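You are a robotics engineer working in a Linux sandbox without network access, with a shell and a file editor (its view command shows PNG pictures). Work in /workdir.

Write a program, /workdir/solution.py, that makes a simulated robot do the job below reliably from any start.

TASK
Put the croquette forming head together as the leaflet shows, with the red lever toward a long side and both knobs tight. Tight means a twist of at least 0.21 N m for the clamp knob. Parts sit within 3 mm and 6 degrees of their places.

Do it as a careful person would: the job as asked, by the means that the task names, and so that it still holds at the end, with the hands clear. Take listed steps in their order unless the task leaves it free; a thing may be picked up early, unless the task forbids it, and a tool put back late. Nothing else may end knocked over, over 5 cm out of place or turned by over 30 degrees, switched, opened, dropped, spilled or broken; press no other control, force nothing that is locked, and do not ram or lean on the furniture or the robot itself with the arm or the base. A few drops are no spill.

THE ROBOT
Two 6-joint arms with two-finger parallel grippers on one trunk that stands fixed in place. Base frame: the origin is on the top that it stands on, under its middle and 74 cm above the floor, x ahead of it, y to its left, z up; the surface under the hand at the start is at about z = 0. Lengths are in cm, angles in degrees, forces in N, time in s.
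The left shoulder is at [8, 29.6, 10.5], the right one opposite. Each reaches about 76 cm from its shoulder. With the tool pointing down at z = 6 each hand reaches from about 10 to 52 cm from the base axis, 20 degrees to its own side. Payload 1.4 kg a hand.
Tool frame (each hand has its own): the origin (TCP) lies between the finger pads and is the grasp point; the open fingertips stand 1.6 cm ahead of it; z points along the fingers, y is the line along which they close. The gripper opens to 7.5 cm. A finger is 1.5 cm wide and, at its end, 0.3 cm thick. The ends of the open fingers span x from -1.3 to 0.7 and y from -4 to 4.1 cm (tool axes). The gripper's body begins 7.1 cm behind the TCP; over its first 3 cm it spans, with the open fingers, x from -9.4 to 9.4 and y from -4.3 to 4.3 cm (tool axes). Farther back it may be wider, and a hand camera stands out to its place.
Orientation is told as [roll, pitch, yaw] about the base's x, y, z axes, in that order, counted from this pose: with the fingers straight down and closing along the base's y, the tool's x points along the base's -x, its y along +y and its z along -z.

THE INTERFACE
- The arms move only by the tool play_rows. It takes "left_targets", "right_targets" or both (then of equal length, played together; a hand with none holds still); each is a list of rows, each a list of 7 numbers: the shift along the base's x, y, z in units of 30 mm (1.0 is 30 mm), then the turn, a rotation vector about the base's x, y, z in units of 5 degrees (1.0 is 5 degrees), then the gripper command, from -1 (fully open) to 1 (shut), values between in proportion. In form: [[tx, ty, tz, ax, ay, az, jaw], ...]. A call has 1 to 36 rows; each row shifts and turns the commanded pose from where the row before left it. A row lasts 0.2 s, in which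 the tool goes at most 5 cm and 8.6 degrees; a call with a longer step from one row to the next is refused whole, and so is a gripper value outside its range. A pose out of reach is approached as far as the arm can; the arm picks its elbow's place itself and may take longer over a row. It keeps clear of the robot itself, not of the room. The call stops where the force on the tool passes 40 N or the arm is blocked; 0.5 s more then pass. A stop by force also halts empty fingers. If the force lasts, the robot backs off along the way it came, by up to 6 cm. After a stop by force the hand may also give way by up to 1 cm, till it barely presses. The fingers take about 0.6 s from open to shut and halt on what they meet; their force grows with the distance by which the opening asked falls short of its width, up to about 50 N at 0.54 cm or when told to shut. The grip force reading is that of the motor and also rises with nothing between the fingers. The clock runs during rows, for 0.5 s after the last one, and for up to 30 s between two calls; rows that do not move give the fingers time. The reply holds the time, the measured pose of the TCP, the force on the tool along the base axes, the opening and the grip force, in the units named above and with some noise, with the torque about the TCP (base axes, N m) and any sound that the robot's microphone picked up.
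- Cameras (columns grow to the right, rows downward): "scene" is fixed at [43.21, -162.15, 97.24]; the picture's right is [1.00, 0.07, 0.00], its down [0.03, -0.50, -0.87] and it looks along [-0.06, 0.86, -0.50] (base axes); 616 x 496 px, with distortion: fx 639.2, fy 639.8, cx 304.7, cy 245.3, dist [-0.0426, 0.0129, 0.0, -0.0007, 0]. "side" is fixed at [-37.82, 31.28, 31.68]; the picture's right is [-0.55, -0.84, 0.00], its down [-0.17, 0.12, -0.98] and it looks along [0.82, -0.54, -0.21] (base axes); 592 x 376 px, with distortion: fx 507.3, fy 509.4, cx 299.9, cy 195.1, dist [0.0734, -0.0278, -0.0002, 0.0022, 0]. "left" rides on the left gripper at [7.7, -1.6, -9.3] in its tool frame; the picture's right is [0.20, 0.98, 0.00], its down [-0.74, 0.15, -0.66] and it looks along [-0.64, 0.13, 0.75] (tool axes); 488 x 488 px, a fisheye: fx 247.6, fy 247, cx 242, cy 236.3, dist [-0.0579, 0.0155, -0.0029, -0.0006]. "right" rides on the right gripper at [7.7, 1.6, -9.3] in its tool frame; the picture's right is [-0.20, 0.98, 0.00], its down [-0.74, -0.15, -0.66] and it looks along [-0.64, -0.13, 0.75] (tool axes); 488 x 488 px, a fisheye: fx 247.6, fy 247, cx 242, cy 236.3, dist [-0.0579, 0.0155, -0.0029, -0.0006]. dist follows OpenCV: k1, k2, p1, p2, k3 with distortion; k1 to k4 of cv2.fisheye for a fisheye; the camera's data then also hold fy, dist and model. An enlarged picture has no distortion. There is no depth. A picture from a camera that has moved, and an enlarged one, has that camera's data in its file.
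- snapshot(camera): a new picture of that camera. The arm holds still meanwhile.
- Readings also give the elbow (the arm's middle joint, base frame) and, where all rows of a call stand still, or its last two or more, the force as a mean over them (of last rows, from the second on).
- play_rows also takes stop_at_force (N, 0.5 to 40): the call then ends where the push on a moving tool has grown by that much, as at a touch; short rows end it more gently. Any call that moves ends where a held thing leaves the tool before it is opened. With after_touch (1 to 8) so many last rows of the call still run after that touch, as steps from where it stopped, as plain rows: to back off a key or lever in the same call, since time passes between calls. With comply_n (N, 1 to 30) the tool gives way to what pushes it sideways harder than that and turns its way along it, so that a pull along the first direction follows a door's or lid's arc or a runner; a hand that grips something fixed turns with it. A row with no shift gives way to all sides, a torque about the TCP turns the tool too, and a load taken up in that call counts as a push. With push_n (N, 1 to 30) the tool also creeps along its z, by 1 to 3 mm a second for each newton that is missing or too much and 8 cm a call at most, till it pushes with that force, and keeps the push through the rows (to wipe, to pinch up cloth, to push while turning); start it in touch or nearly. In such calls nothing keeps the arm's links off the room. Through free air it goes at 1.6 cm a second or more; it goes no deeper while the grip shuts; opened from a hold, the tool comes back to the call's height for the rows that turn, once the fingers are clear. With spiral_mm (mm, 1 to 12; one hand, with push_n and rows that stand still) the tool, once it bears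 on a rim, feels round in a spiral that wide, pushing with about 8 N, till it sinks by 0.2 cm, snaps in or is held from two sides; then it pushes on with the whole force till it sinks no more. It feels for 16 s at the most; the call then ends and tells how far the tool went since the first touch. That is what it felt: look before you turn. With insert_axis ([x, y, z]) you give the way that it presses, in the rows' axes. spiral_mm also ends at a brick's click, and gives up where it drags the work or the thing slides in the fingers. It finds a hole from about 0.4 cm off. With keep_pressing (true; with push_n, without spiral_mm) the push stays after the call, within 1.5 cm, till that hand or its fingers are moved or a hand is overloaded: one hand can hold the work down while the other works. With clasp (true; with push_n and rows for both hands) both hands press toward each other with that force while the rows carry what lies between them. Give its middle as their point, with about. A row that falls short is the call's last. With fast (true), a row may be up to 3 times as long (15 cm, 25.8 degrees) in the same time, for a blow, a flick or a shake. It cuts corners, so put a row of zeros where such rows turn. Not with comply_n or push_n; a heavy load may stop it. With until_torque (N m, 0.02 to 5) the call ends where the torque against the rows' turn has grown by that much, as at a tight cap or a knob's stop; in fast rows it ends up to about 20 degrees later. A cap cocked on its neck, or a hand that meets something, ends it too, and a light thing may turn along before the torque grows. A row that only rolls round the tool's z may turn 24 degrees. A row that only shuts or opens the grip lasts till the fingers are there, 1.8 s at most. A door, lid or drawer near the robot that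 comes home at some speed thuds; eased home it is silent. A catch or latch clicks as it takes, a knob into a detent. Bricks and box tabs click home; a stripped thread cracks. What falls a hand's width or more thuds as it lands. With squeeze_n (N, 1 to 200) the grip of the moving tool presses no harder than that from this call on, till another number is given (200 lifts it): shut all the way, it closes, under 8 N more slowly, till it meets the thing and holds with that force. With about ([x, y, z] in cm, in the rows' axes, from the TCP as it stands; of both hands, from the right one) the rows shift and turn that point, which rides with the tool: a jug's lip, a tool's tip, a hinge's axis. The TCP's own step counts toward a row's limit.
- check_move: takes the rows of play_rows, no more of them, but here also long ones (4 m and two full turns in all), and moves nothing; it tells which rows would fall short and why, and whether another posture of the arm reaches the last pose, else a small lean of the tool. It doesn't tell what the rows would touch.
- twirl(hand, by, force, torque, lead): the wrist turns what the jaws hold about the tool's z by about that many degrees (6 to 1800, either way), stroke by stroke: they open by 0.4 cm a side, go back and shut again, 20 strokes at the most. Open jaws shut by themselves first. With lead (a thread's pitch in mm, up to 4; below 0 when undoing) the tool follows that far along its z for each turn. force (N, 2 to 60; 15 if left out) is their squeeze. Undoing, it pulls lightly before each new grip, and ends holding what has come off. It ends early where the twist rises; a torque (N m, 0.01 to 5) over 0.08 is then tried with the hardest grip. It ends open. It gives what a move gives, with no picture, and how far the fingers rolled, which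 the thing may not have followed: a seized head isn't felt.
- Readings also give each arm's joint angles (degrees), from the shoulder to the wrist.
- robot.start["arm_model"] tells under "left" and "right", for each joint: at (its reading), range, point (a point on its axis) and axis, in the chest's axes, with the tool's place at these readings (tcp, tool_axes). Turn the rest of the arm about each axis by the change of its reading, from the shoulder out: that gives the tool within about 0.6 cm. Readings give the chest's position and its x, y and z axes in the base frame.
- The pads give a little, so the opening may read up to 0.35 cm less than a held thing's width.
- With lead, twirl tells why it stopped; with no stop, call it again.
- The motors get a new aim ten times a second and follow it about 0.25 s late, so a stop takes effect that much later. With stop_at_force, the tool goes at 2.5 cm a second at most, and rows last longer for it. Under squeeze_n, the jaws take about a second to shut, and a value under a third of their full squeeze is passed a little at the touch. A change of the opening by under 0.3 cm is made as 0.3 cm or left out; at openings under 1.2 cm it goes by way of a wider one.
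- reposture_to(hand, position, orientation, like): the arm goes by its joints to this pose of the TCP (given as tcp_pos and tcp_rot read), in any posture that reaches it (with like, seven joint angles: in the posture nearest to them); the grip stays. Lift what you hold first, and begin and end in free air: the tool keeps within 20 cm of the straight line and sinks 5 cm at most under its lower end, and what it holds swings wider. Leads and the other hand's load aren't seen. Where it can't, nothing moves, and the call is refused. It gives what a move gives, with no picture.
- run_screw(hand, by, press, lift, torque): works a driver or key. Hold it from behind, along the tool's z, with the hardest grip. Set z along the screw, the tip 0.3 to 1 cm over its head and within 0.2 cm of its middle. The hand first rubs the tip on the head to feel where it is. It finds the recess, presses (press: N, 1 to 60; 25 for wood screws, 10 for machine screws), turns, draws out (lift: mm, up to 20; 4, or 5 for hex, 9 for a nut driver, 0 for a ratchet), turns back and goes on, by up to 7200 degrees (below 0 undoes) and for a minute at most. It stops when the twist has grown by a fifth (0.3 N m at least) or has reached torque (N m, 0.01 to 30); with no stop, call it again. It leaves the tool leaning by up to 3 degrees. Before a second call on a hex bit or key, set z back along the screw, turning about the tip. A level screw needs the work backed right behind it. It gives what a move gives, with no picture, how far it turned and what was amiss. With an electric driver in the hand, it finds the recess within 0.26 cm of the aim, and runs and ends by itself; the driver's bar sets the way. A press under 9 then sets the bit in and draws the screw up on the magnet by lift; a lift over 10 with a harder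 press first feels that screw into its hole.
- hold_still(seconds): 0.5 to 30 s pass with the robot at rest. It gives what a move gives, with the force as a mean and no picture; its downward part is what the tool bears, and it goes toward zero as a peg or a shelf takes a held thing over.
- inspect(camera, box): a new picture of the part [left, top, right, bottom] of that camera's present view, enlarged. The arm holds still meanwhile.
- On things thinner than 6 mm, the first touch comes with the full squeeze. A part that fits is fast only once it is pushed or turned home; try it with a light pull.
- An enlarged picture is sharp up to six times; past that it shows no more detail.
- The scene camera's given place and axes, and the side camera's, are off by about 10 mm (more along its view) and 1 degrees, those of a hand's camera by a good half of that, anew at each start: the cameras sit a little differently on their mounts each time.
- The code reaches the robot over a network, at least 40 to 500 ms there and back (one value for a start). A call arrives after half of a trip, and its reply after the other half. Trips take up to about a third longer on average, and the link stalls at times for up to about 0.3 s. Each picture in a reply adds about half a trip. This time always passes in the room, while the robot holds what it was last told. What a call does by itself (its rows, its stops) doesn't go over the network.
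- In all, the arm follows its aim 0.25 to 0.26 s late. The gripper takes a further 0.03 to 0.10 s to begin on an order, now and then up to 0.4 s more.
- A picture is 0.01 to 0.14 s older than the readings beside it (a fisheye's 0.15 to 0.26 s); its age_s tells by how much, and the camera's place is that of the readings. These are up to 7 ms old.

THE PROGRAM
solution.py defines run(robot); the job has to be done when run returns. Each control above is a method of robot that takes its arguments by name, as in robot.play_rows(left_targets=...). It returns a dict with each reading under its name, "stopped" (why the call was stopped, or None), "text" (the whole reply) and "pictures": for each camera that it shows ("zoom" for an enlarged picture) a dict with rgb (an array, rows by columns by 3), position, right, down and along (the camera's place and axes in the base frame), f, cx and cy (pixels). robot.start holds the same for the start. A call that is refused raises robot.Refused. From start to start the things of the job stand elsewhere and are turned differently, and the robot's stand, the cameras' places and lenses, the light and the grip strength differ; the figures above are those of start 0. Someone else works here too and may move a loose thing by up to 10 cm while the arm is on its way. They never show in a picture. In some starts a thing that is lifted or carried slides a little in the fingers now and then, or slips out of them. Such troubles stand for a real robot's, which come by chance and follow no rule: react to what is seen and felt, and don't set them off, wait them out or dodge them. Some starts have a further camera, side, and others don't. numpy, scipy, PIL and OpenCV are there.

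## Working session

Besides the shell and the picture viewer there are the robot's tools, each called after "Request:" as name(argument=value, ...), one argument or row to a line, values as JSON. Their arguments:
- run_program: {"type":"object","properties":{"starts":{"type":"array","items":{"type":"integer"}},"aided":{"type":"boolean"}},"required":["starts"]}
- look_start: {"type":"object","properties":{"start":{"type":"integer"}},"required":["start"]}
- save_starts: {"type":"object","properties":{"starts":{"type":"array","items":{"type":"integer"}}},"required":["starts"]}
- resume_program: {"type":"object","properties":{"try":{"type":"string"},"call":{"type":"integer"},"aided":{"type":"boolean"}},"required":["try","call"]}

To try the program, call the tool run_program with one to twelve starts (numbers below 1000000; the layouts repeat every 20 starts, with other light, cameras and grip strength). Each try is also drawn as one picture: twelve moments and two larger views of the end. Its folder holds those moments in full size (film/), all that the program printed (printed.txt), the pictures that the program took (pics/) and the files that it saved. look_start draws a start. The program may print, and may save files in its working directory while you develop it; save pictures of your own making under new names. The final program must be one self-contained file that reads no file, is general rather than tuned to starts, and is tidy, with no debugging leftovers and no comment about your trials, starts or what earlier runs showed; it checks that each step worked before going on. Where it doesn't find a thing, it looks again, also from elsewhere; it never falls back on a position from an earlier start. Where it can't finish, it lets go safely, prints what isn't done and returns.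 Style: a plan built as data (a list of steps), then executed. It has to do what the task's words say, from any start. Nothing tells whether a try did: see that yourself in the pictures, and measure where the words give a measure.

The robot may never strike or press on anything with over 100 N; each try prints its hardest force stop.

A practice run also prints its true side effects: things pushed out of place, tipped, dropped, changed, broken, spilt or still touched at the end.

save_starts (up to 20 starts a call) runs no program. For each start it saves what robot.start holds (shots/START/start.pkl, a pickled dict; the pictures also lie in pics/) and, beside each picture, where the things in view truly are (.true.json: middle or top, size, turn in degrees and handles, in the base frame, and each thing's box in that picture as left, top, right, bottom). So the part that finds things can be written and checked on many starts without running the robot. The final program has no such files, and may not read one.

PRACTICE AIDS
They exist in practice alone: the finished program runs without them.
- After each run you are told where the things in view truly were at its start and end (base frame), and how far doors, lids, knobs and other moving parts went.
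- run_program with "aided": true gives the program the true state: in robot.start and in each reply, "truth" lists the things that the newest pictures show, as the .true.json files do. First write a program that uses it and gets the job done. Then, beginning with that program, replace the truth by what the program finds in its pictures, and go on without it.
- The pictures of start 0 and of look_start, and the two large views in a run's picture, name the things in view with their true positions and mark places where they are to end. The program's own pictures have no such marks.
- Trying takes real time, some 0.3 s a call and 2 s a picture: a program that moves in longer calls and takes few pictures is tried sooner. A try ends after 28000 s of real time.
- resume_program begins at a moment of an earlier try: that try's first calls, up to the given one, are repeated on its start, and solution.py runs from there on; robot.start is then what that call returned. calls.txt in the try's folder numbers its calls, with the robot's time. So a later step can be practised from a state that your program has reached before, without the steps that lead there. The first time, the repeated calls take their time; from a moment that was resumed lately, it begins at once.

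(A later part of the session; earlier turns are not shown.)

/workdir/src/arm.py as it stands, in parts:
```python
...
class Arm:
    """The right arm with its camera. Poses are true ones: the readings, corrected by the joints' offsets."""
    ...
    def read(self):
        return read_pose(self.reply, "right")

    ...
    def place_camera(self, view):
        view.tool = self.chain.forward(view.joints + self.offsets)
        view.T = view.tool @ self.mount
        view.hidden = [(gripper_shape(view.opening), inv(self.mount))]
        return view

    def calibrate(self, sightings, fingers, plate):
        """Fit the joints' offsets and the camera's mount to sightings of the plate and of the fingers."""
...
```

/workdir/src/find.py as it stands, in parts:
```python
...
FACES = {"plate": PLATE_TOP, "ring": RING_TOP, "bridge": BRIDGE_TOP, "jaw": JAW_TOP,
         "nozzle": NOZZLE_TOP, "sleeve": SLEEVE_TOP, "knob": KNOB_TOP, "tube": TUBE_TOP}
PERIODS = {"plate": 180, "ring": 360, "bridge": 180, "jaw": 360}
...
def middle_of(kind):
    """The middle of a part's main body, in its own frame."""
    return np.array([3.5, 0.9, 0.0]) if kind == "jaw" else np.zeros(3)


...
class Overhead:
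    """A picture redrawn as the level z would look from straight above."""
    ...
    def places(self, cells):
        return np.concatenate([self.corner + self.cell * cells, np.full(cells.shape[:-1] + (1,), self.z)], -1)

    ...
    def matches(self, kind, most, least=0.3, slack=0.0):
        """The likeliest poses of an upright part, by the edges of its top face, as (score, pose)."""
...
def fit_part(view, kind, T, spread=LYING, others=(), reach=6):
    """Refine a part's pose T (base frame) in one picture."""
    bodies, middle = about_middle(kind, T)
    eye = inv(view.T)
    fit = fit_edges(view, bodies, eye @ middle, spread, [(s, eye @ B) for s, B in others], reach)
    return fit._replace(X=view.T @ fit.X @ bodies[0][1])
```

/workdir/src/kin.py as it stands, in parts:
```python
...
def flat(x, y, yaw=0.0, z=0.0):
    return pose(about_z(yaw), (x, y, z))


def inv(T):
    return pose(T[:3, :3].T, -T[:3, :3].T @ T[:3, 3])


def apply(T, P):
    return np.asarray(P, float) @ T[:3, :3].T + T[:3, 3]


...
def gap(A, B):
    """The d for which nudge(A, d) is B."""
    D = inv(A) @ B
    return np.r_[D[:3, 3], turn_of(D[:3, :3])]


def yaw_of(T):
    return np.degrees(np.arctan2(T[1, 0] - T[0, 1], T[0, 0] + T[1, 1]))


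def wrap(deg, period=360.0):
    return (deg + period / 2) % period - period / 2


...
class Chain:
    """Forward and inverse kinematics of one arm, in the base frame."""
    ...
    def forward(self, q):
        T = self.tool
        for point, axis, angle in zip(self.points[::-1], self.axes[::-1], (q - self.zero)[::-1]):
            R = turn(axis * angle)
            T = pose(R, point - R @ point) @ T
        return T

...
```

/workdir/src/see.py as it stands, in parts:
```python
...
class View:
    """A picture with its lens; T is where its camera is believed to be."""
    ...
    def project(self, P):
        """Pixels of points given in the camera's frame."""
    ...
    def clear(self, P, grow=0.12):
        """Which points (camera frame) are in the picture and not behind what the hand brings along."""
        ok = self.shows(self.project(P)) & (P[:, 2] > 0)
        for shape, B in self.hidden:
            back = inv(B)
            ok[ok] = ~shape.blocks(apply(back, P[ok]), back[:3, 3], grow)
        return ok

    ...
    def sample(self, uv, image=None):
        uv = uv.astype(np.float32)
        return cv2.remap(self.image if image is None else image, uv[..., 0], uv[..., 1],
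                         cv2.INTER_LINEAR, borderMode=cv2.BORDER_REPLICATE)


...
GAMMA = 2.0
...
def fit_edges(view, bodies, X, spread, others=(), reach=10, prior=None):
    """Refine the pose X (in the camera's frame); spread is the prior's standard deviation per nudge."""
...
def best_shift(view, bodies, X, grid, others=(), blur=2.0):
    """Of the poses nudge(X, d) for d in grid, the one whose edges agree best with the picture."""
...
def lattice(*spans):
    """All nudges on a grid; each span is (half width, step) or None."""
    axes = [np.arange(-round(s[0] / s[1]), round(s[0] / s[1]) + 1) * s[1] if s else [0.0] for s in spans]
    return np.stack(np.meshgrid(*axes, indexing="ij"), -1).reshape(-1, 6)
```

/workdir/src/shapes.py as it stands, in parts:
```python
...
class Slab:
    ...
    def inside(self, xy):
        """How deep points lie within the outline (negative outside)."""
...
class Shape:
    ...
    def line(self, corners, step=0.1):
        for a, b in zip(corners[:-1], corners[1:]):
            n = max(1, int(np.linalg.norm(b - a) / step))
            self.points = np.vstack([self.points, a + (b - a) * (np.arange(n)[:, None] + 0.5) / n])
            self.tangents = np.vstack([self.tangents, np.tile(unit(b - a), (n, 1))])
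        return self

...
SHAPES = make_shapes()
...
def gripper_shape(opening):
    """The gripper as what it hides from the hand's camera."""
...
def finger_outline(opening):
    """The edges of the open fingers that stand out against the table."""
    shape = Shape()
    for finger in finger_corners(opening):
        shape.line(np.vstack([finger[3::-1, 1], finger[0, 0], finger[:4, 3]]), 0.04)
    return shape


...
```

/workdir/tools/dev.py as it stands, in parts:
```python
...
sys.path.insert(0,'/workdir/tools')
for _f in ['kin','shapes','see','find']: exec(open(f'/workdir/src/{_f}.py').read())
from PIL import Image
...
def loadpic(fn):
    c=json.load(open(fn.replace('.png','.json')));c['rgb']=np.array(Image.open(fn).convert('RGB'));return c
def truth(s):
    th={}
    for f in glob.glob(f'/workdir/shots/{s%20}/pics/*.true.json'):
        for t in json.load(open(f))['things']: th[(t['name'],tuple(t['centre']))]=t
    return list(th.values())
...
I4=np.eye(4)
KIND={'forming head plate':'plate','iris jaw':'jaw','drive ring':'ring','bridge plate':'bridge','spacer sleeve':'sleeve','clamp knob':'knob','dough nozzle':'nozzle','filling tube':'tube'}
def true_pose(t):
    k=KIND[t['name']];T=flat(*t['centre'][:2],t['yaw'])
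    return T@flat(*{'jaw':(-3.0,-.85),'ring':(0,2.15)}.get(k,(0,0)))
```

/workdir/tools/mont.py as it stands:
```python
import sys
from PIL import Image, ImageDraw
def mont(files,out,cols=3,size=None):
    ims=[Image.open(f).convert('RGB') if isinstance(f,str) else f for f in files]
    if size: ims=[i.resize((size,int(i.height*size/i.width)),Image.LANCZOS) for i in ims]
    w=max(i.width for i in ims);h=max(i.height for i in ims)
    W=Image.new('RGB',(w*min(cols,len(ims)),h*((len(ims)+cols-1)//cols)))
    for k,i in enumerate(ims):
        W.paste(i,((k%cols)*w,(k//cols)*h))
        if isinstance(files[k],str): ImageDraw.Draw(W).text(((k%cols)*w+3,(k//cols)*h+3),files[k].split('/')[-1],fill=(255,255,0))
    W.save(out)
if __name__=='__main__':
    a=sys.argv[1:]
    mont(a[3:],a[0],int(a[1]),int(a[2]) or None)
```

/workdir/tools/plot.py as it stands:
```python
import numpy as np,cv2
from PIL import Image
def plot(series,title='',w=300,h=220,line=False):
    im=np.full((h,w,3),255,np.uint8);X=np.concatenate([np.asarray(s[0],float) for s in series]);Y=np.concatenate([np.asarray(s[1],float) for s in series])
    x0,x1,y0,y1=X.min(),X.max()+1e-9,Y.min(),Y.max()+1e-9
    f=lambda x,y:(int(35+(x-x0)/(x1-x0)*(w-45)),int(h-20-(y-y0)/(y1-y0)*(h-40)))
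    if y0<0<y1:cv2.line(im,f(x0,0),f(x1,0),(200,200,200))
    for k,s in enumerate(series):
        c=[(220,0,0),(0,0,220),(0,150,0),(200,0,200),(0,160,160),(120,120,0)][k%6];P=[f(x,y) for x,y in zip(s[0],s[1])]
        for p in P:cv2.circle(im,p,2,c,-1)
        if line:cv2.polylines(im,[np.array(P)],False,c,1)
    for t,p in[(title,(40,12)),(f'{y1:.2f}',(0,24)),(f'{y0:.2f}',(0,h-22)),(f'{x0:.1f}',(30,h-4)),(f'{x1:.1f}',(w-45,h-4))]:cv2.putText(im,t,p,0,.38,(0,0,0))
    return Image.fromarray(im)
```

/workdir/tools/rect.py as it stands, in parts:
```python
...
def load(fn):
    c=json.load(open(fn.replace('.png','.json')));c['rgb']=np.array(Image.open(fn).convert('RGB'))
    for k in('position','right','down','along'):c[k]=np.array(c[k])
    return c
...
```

View /tmp/a.png

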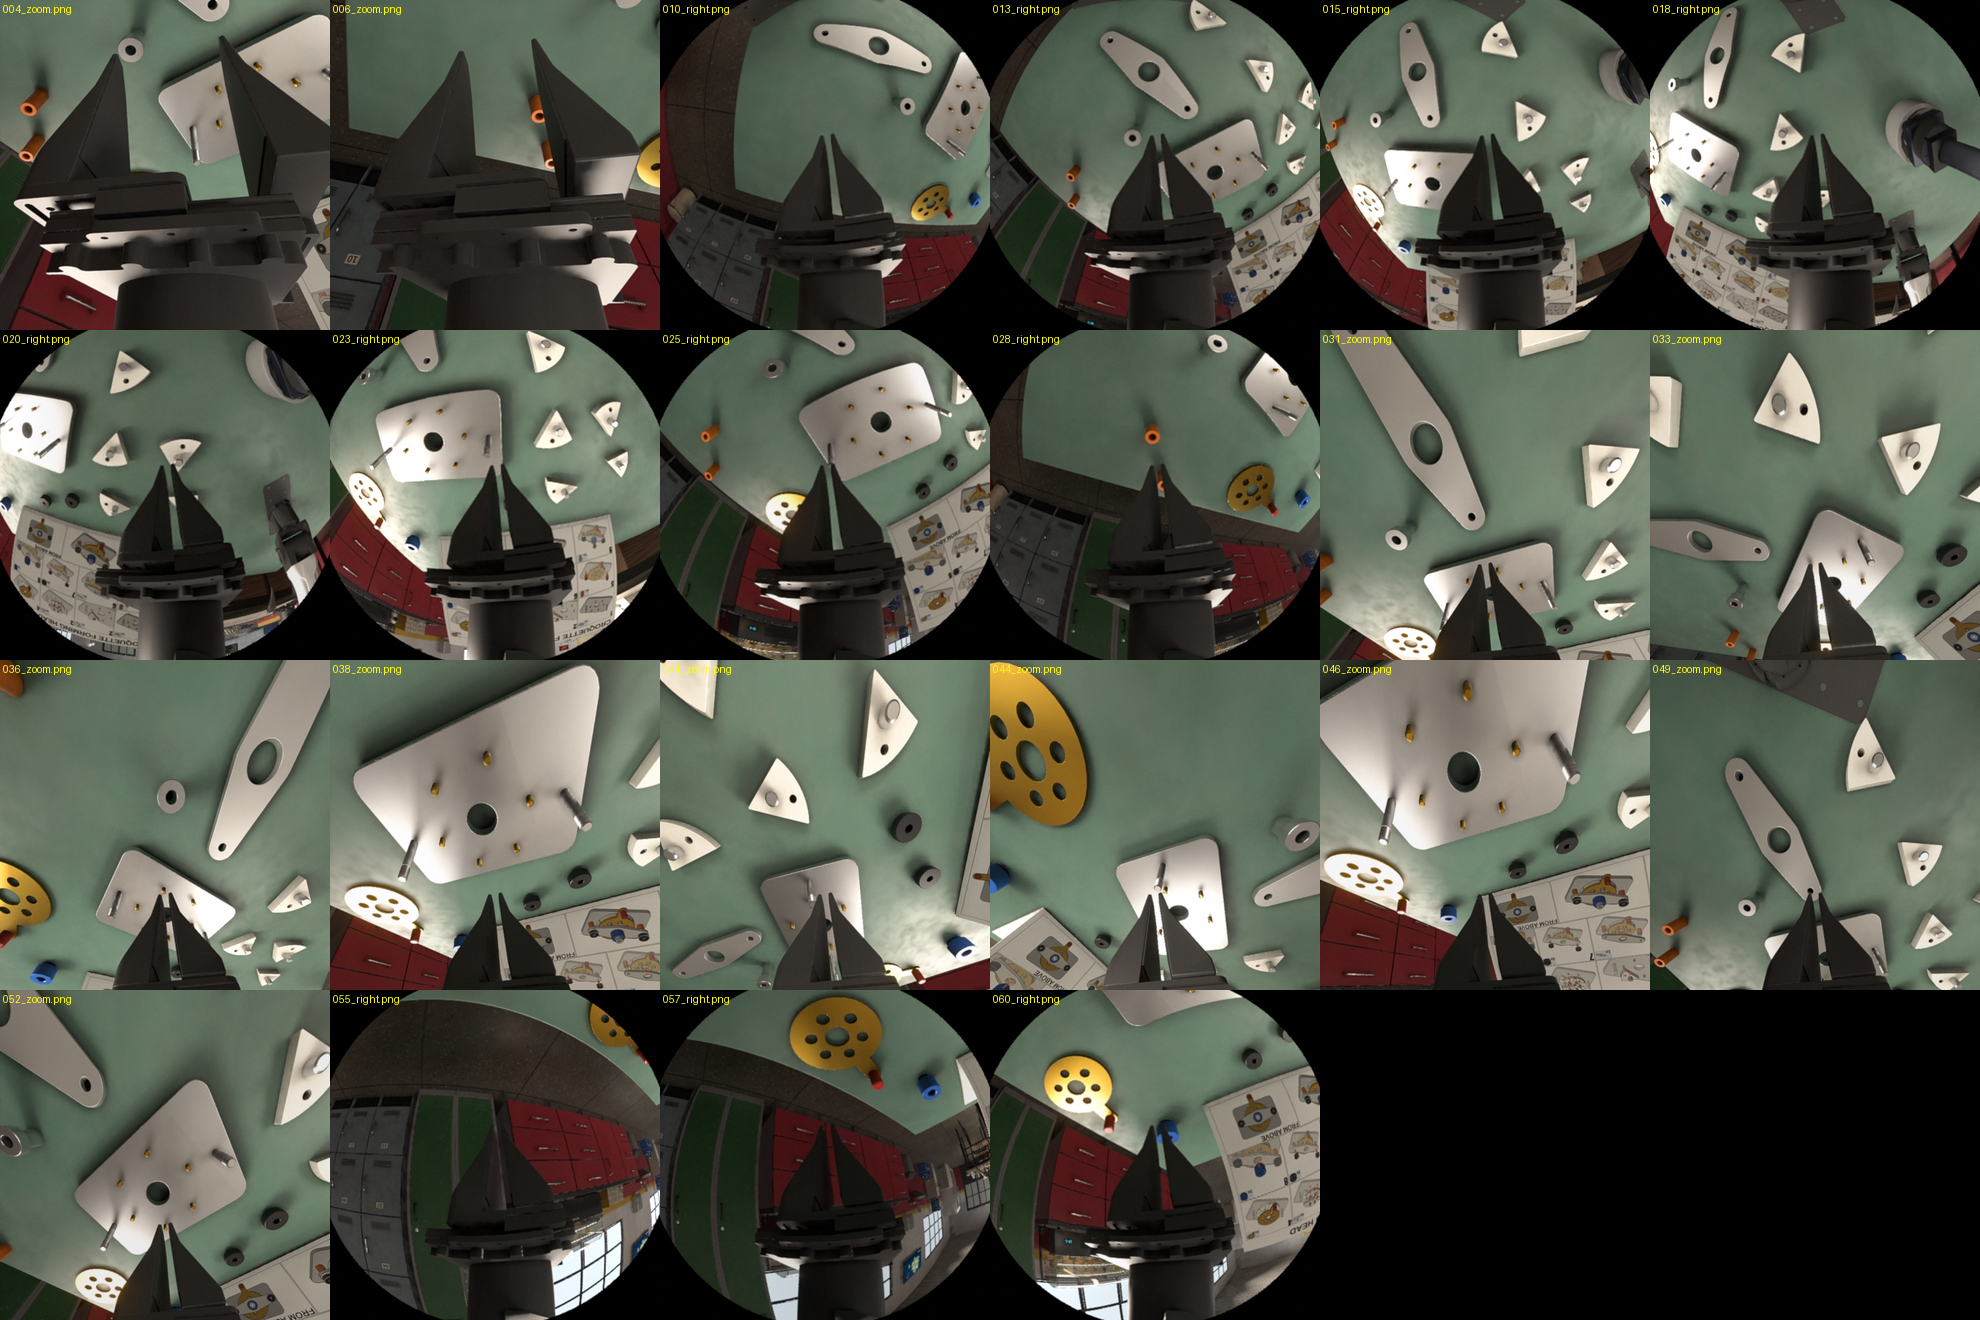

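View /workdir/runs/011_start2/film.png

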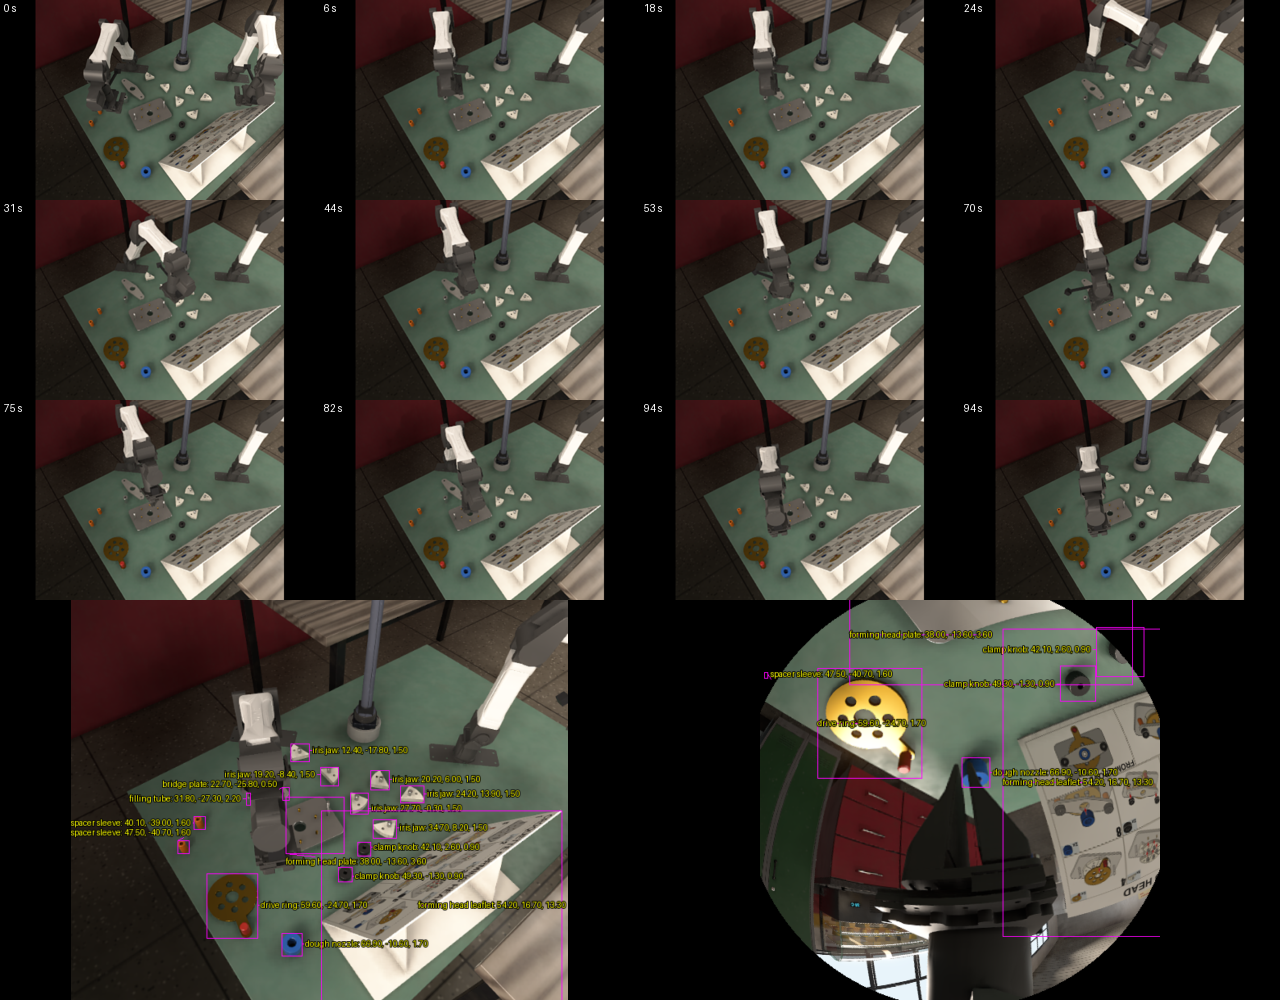

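```bash
cd /workdir; sed -i "s/\['kin','shapes','see','find'\]/['kin','shapes','see','find','arm']/" tools/dev.py; cat >> tools/dev.py <<'E'
def mkview(d):
    v=View.__new__(View);v.__dict__.update(d);v.image=cv2.GaussianBlur(((v.rgb.astype(np.float32)+8)/128)**GAMMA,(0,0),.7);v.fields={};v.hidden=[];return v
def mkarm(model,chest,given):
    a=Arm.__new__(Arm);a.chain=Chain({'arm_model':model,'chest position':chest},'right');a.given_mount=a.mount=given;a.offsets=np.zeros(6);return a
E
cat > tools/t11.py <<'E'
exec(open('/workdir/tools/dev.py').read())
import time
LOOSE=[1.5,1.5,1.5,.08,.08,.1]
ims=[]
for s in(2,8):
    vs,P,model,chest,given=pickle.load(open(f'/workdir/runs/011_start{s}/views.pkl','rb'));arm=mkarm(model,chest,given);vs=[arm.place_camera(mkview(d)) for d in vs]
    F=[]
    for v in vs[:2]:
        v.hidden=[];B=[(finger_outline(v.opening),I4)];X=inv(given)
        X,sc=best_shift(v,B,X,lattice((1.2,.15),(1.2,.15),(1.2,.3),None,None,None),blur=4)
        f=fit_edges(v,B,X,[.6,.6,.6,.01,.01,.01],reach=14,prior=inv(given));F.append(f);print('finger',round(sc,2),round(f.share,2),gap(given,inv(f.X))*[1,1,1,57,57,57])
    S=[];P=flat(P[0,3],P[1,3],yaw_of(P))
    for rnd in range(2):
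        S=[]
        for v in vs[2:]:
            arm.place_camera(v);X=inv(v.T)@P;B=[(SHAPES['plate'],I4)]
            if rnd==0:X,_=best_shift(v,B,X,lattice((2.4,.3),(2.4,.3),None,None,None,(.09,.03)),blur=4)
            f=fit_edges(v,B,fit_edges(v,B,X,LOOSE,reach=16).X,LOOSE,reach=6)
            if f.share>.5 and f.count>=500:S.append((v.joints,f))
        P=arm.calibrate(S,F,P);print(len(S),'off',np.degrees(arm.offsets),'mount',gap(given,arm.mount)*[1,1,1,57,57,57])
    E=np.array([gap(arm.chain.forward(q+arm.offsets)@arm.mount,P@inv(f.X)) for q,f in S]);print('rms',E.std(0)*[1,1,1,57,57,57])
    TR=[(KIND[t['name']],true_pose(t)) for t in truth(s) if t['name'] in KIND];G=P@inv([T for k,T in TR if k=='plate'][0]);
    if abs(yaw_of(G))>90:P=P@flat(0,0,180);G=P@inv([T for k,T in TR if k=='plate'][0])
    print('gauge',G[:3,3],yaw_of(G))
    pickle.dump((arm.offsets,arm.mount,P,G),open(f'/workdir/runs/011_start{s}/cal.pkl','wb'))
    acc=np.zeros((440,440,3));W=np.zeros((440,440))
    for v in vs[2:]:
        arm.place_camera(v)
        if v.fisheye is None:continue
        o=Overhead(v,0,np.array([38.,-15]),55,.25,72);d=np.linalg.norm(o.places(np.stack(np.meshgrid(np.arange(440),np.arange(440)),-1))-o.eye,axis=2);w=o.valid/d**8
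        acc+=w[...,None]*(128*o.image**.5-8);W+=w
    im=(acc/(W[...,None]+1e-30)).clip(0,255).astype(np.uint8);cv2.circle(im,(int((0+17)/.25),int((0+70)/.25)),18,(255,0,0))
    ims.append(Image.fromarray(im.transpose(1,0,2)[::-1,::-1].copy()).resize((880,880)))
mont(ims,'/tmp/a.png',2)
E
time python tools/t11.py
```

```text
finger 0.85 0.83 [-0.368  0.866 -0.48   0.717 -0.225 -0.437]
finger 0.81 0.82 [-0.357  0.837 -0.457  0.604 -0.264 -0.385]
17 off [-0.    -0.272  1.406  1.072 -0.973 -0.597] mount [-0.348  0.843 -0.482  0.61  -0.297 -0.441]
16 off [-0.    -0.311  1.457  1.042 -0.994 -0.632] mount [-0.344  0.844 -0.482  0.618 -0.311 -0.446]
rms [0.136 0.228 0.246 0.569 0.433 0.305]
gauge [-1.078 -0.04   0.   ] 0.33596922019117587
finger 0.82 0.78 [-0.207  0.055  1.091 -0.05   0.398 -0.086]
finger 0.79 0.79 [-0.17   0.051  1.105 -0.05   0.229 -0.02 ]
16 off [ 0.     0.859 -0.904  0.498  1.563 -0.709] mount [-0.155  0.028  1.094 -0.19   0.154 -0.046]
16 off [ 0.     0.835 -0.859  0.482  1.565 -0.709] mount [-0.154  0.027  1.094 -0.196  0.15  -0.048]
rms [0.14  0.217 0.157 0.434 0.325 0.247]
gauge [ 0.458 -0.155  0.   ] -0.38894521700098117
real	0m9.210s
user	0m9.077s
sys	0m0.312s
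```

View /tmp/a.png

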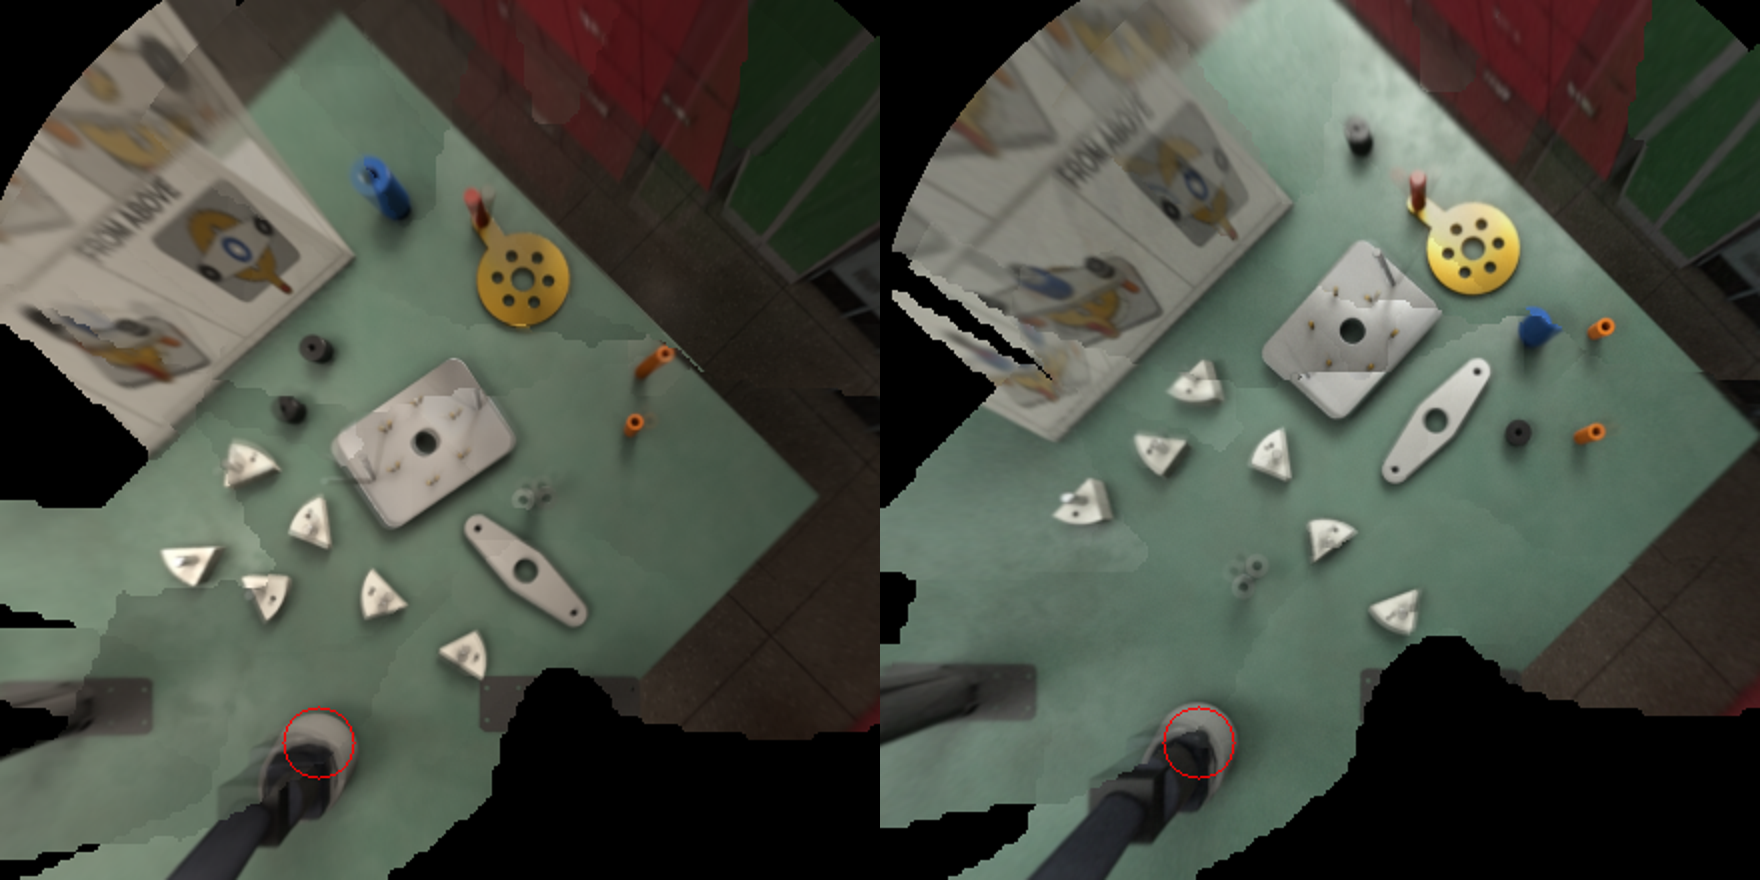

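```bash
cd /workdir; cat > tools/t12.py <<'E'
exec(open('/workdir/tools/dev.py').read())
import time
from plot import plot
rows=[];SETS=[]
for s in(2,8):
    vs,P,model,chest,given=pickle.load(open(f'/workdir/runs/011_start{s}/views.pkl','rb'));arm=mkarm(model,chest,given)
    arm.offsets,arm.mount,P,G=pickle.load(open(f'/workdir/runs/011_start{s}/cal.pkl','rb'))
    SETS.append((s,[arm.place_camera(mkview(d)) for d in vs if d['fisheye'] is not None],G,P))
D=pickle.load(open('/workdir/tools/cal005.pkl','rb'))
for s in D:
    fs=[f for f in sorted(glob.glob(f'/workdir/runs/005_start{s}/pics/*_right.png')) if '000_' not in f];vs=[]
    P=[true_pose(t) for t in truth(s) if t['name']=='forming head plate'][0]
    for f,o in list(zip(fs,D[s]['obs']))[::3]:
        v=View(loadpic(f));v.T=P@inv(o['X']);v.hidden=[(gripper_shape(7.5),inv(D[s]['TC']))];vs.append(v)
    SETS.append((s,vs,I4,P))
def colour(v,k,T):
    sh=SHAPES[k];top=FACES[k];sl=max(sh.slabs,key=lambda s:(abs(s.z1-top)<.05,s.radius))
    g=np.stack(np.meshgrid(*[np.linspace(-sl.radius,sl.radius,21)]*2),-1).reshape(-1,2)+sl.middle;g=g[sl.inside(g)>.1]
    Pp=apply(inv(v.T)@T,np.c_[g,np.full(len(g),top)]);Pp=Pp[v.clear(Pp)]
    return np.median(v.sample(v.project(Pp)[None],v.rgb)[0],0) if len(Pp) else np.zeros(3)
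for s,vs,G,P in SETS:
    TR=[(KIND[t['name']],G@true_pose(t)) for t in truth(s) if t['name'] in KIND];t=time.time()
    for i,v in enumerate(vs):
        o=Overhead(v)
        for k in FACES:
            for sc,T in o.matches(k,{'jaw':9,'plate':1,'ring':2,'bridge':2}.get(k,6),.3):
                f=fit_part(v,k,T);d=[np.linalg.norm(apply(f.X,middle_of(k))[:2]-apply(U,middle_of(k))[:2])+(abs(wrap(yaw_of(f.X)-yaw_of(U),PERIODS[k]))>8 if k in PERIODS else 0)*9 for kk,U in TR if kk==k]
                near=min((np.linalg.norm(apply(f.X,middle_of(k))[:2]-apply(U,middle_of(kk))[:2])-{'plate':10,'ring':8,'bridge':8,'jaw':3}.get(kk,2),kk) for kk,U in TR)
                rows.append((s,i,k,sc,f.share,f.count,min(d),int(np.argmin(d)),colour(v,k,f.X),near[1] if near[0]<0 else '-',f.X[:2,3],np.linalg.norm(f.X[:3,3]-v.T[:3,3])))
    print(s,(time.time()-t)/len(vs))
pickle.dump(rows,open('/tmp/rows.pkl','wb'))
ims=[]
for k in FACES:
    R=[r for r in rows if r[2]==k]
    grp=[[r for r in R if r[6]<1.2],[r for r in R if r[6]>=1.2 and r[9]=='-'],[r for r in R if r[6]>=1.2 and r[9]!='-']]
    ims.append(plot([([r[3] for r in g],[r[4] for r in g]) for g in grp],k+' share/score',380,300));print(k,'err',np.percentile([r[6] for r in grp[0]],[50,90]))
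for k in ('nozzle','sleeve','knob','tube'):
    R=[r for r in rows if r[2]==k and r[4]>.35]
    grp=[[r for r in R if r[6]<1.2],[r for r in R if r[6]>=1.2 and r[9]=='-'],[r for r in R if r[6]>=1.2 and r[9]!='-']]
    ims.append(plot([([np.log((r[8][0]+5)/(r[8][2]+5)) for r in g],[np.log((r[8][1]+5)**2/(r[8][2]+5)/(r[8][0]+5))/2 for r in g]) for g in grp],k+' green/(red-blue)',380,300))
mont(ims,'/tmp/a.png',4)
E
time python tools/t12.py
```

```text
2 0.5858419808474454
8 0.5755114338614724
1 0.5737841924031576
3 0.579423169294993
18 0.5955357750256857
plate err [0.063 0.207]
ring err [0.24  0.657]
bridge err [0.137 0.448]
jaw err [0.319 0.699]
nozzle err [0.193 0.465]
sleeve err [0.228 0.54 ]
knob err [0.353 0.56 ]
tube err [0.331 0.516]
real	0m34.669s
user	0m34.588s
sys	0m0.283s
```

View /tmp/a.png

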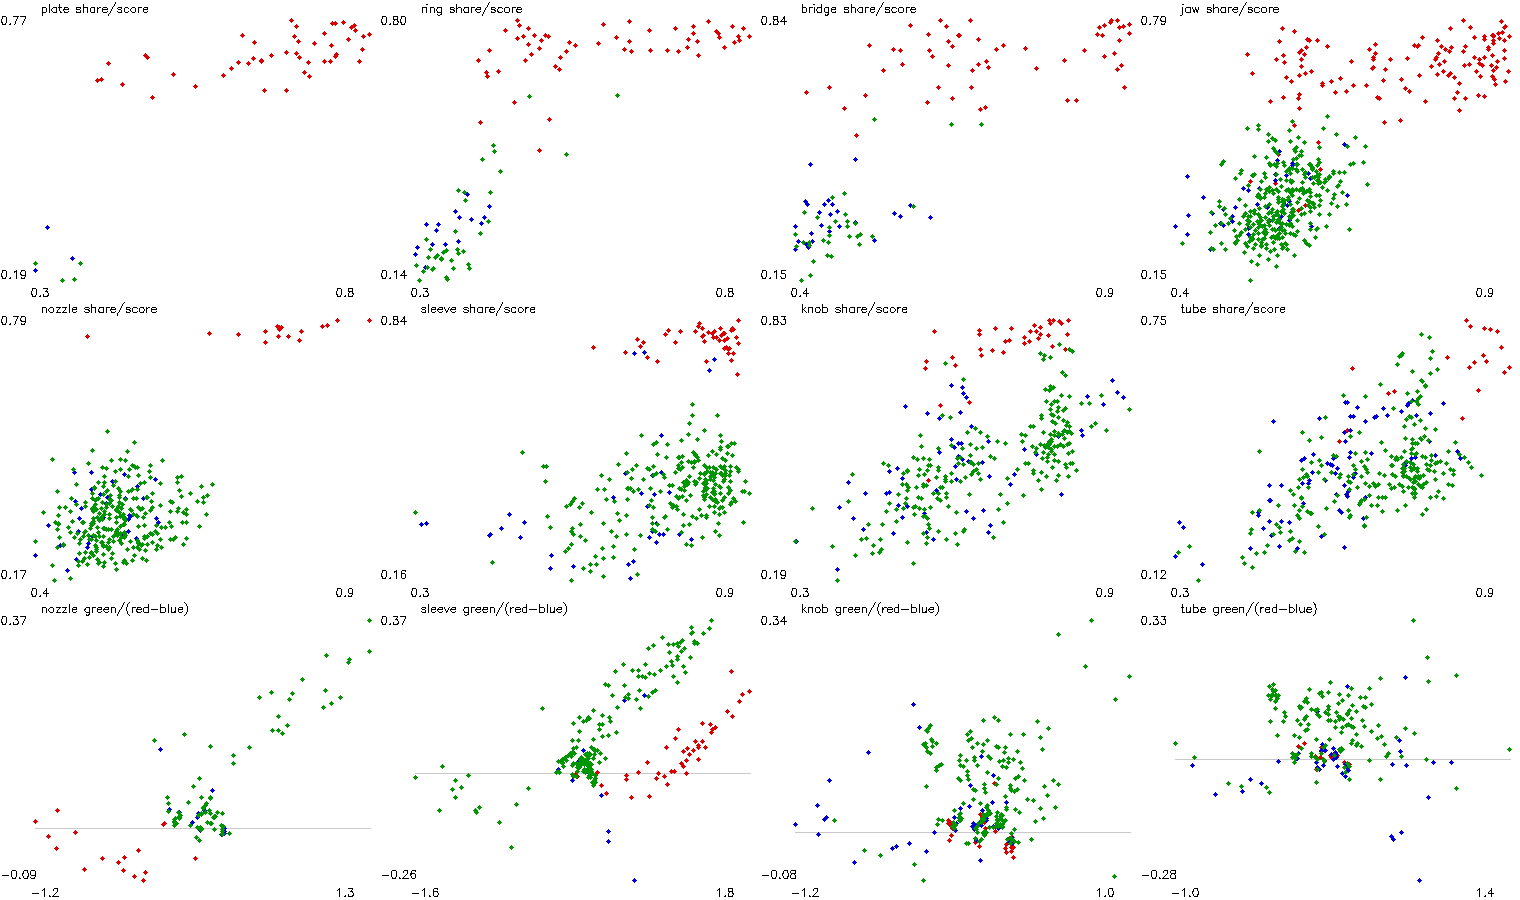

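```bash
cd /workdir; cat > /tmp/a.py <<'E'
exec(open('/workdir/tools/dev.py').read())
s=8
vs,P,model,chest,given=pickle.load(open(f'/workdir/runs/011_start{s}/views.pkl','rb'));arm=mkarm(model,chest,given)
arm.offsets,arm.mount,P,G=pickle.load(open(f'/workdir/runs/011_start{s}/cal.pkl','rb'))
vs=[arm.place_camera(mkview(d)) for d in vs if d['fisheye'] is not None]
t=[t for t in truth(s) if 'head leaflet' in t['name']][0];L=G@flat(*t['centre'][:2],t['yaw'])@flat(0,-9.65)
ims=[]
for v in (vs[4],vs[5],vs[6],vs[10]):
    a=np.radians(27);u,w=np.meshgrid(np.arange(-25,25,.08),np.arange(32,-3,-.08))
    Q=apply(L,np.stack([u,w*np.sin(a),w*np.cos(a)],-1));im=v.sample(v.project(apply(inv(v.T),Q)),v.rgb);im=(255*(im/255.)**.7).astype(np.uint8)
    for x in(-21,0,21):cv2.line(im,(int((x+25)/.08),0),(int((x+25)/.08),500),(255,0,0))
    for y in(0,10,20,29.7):cv2.line(im,(0,int((32-y)/.08)),(700,int((32-y)/.08)),(255,0,0))
    ims.append(Image.fromarray(im))
mont(ims,'/tmp/a.png',2)
E
python /tmp/a.py
```

```text
(no output)
```

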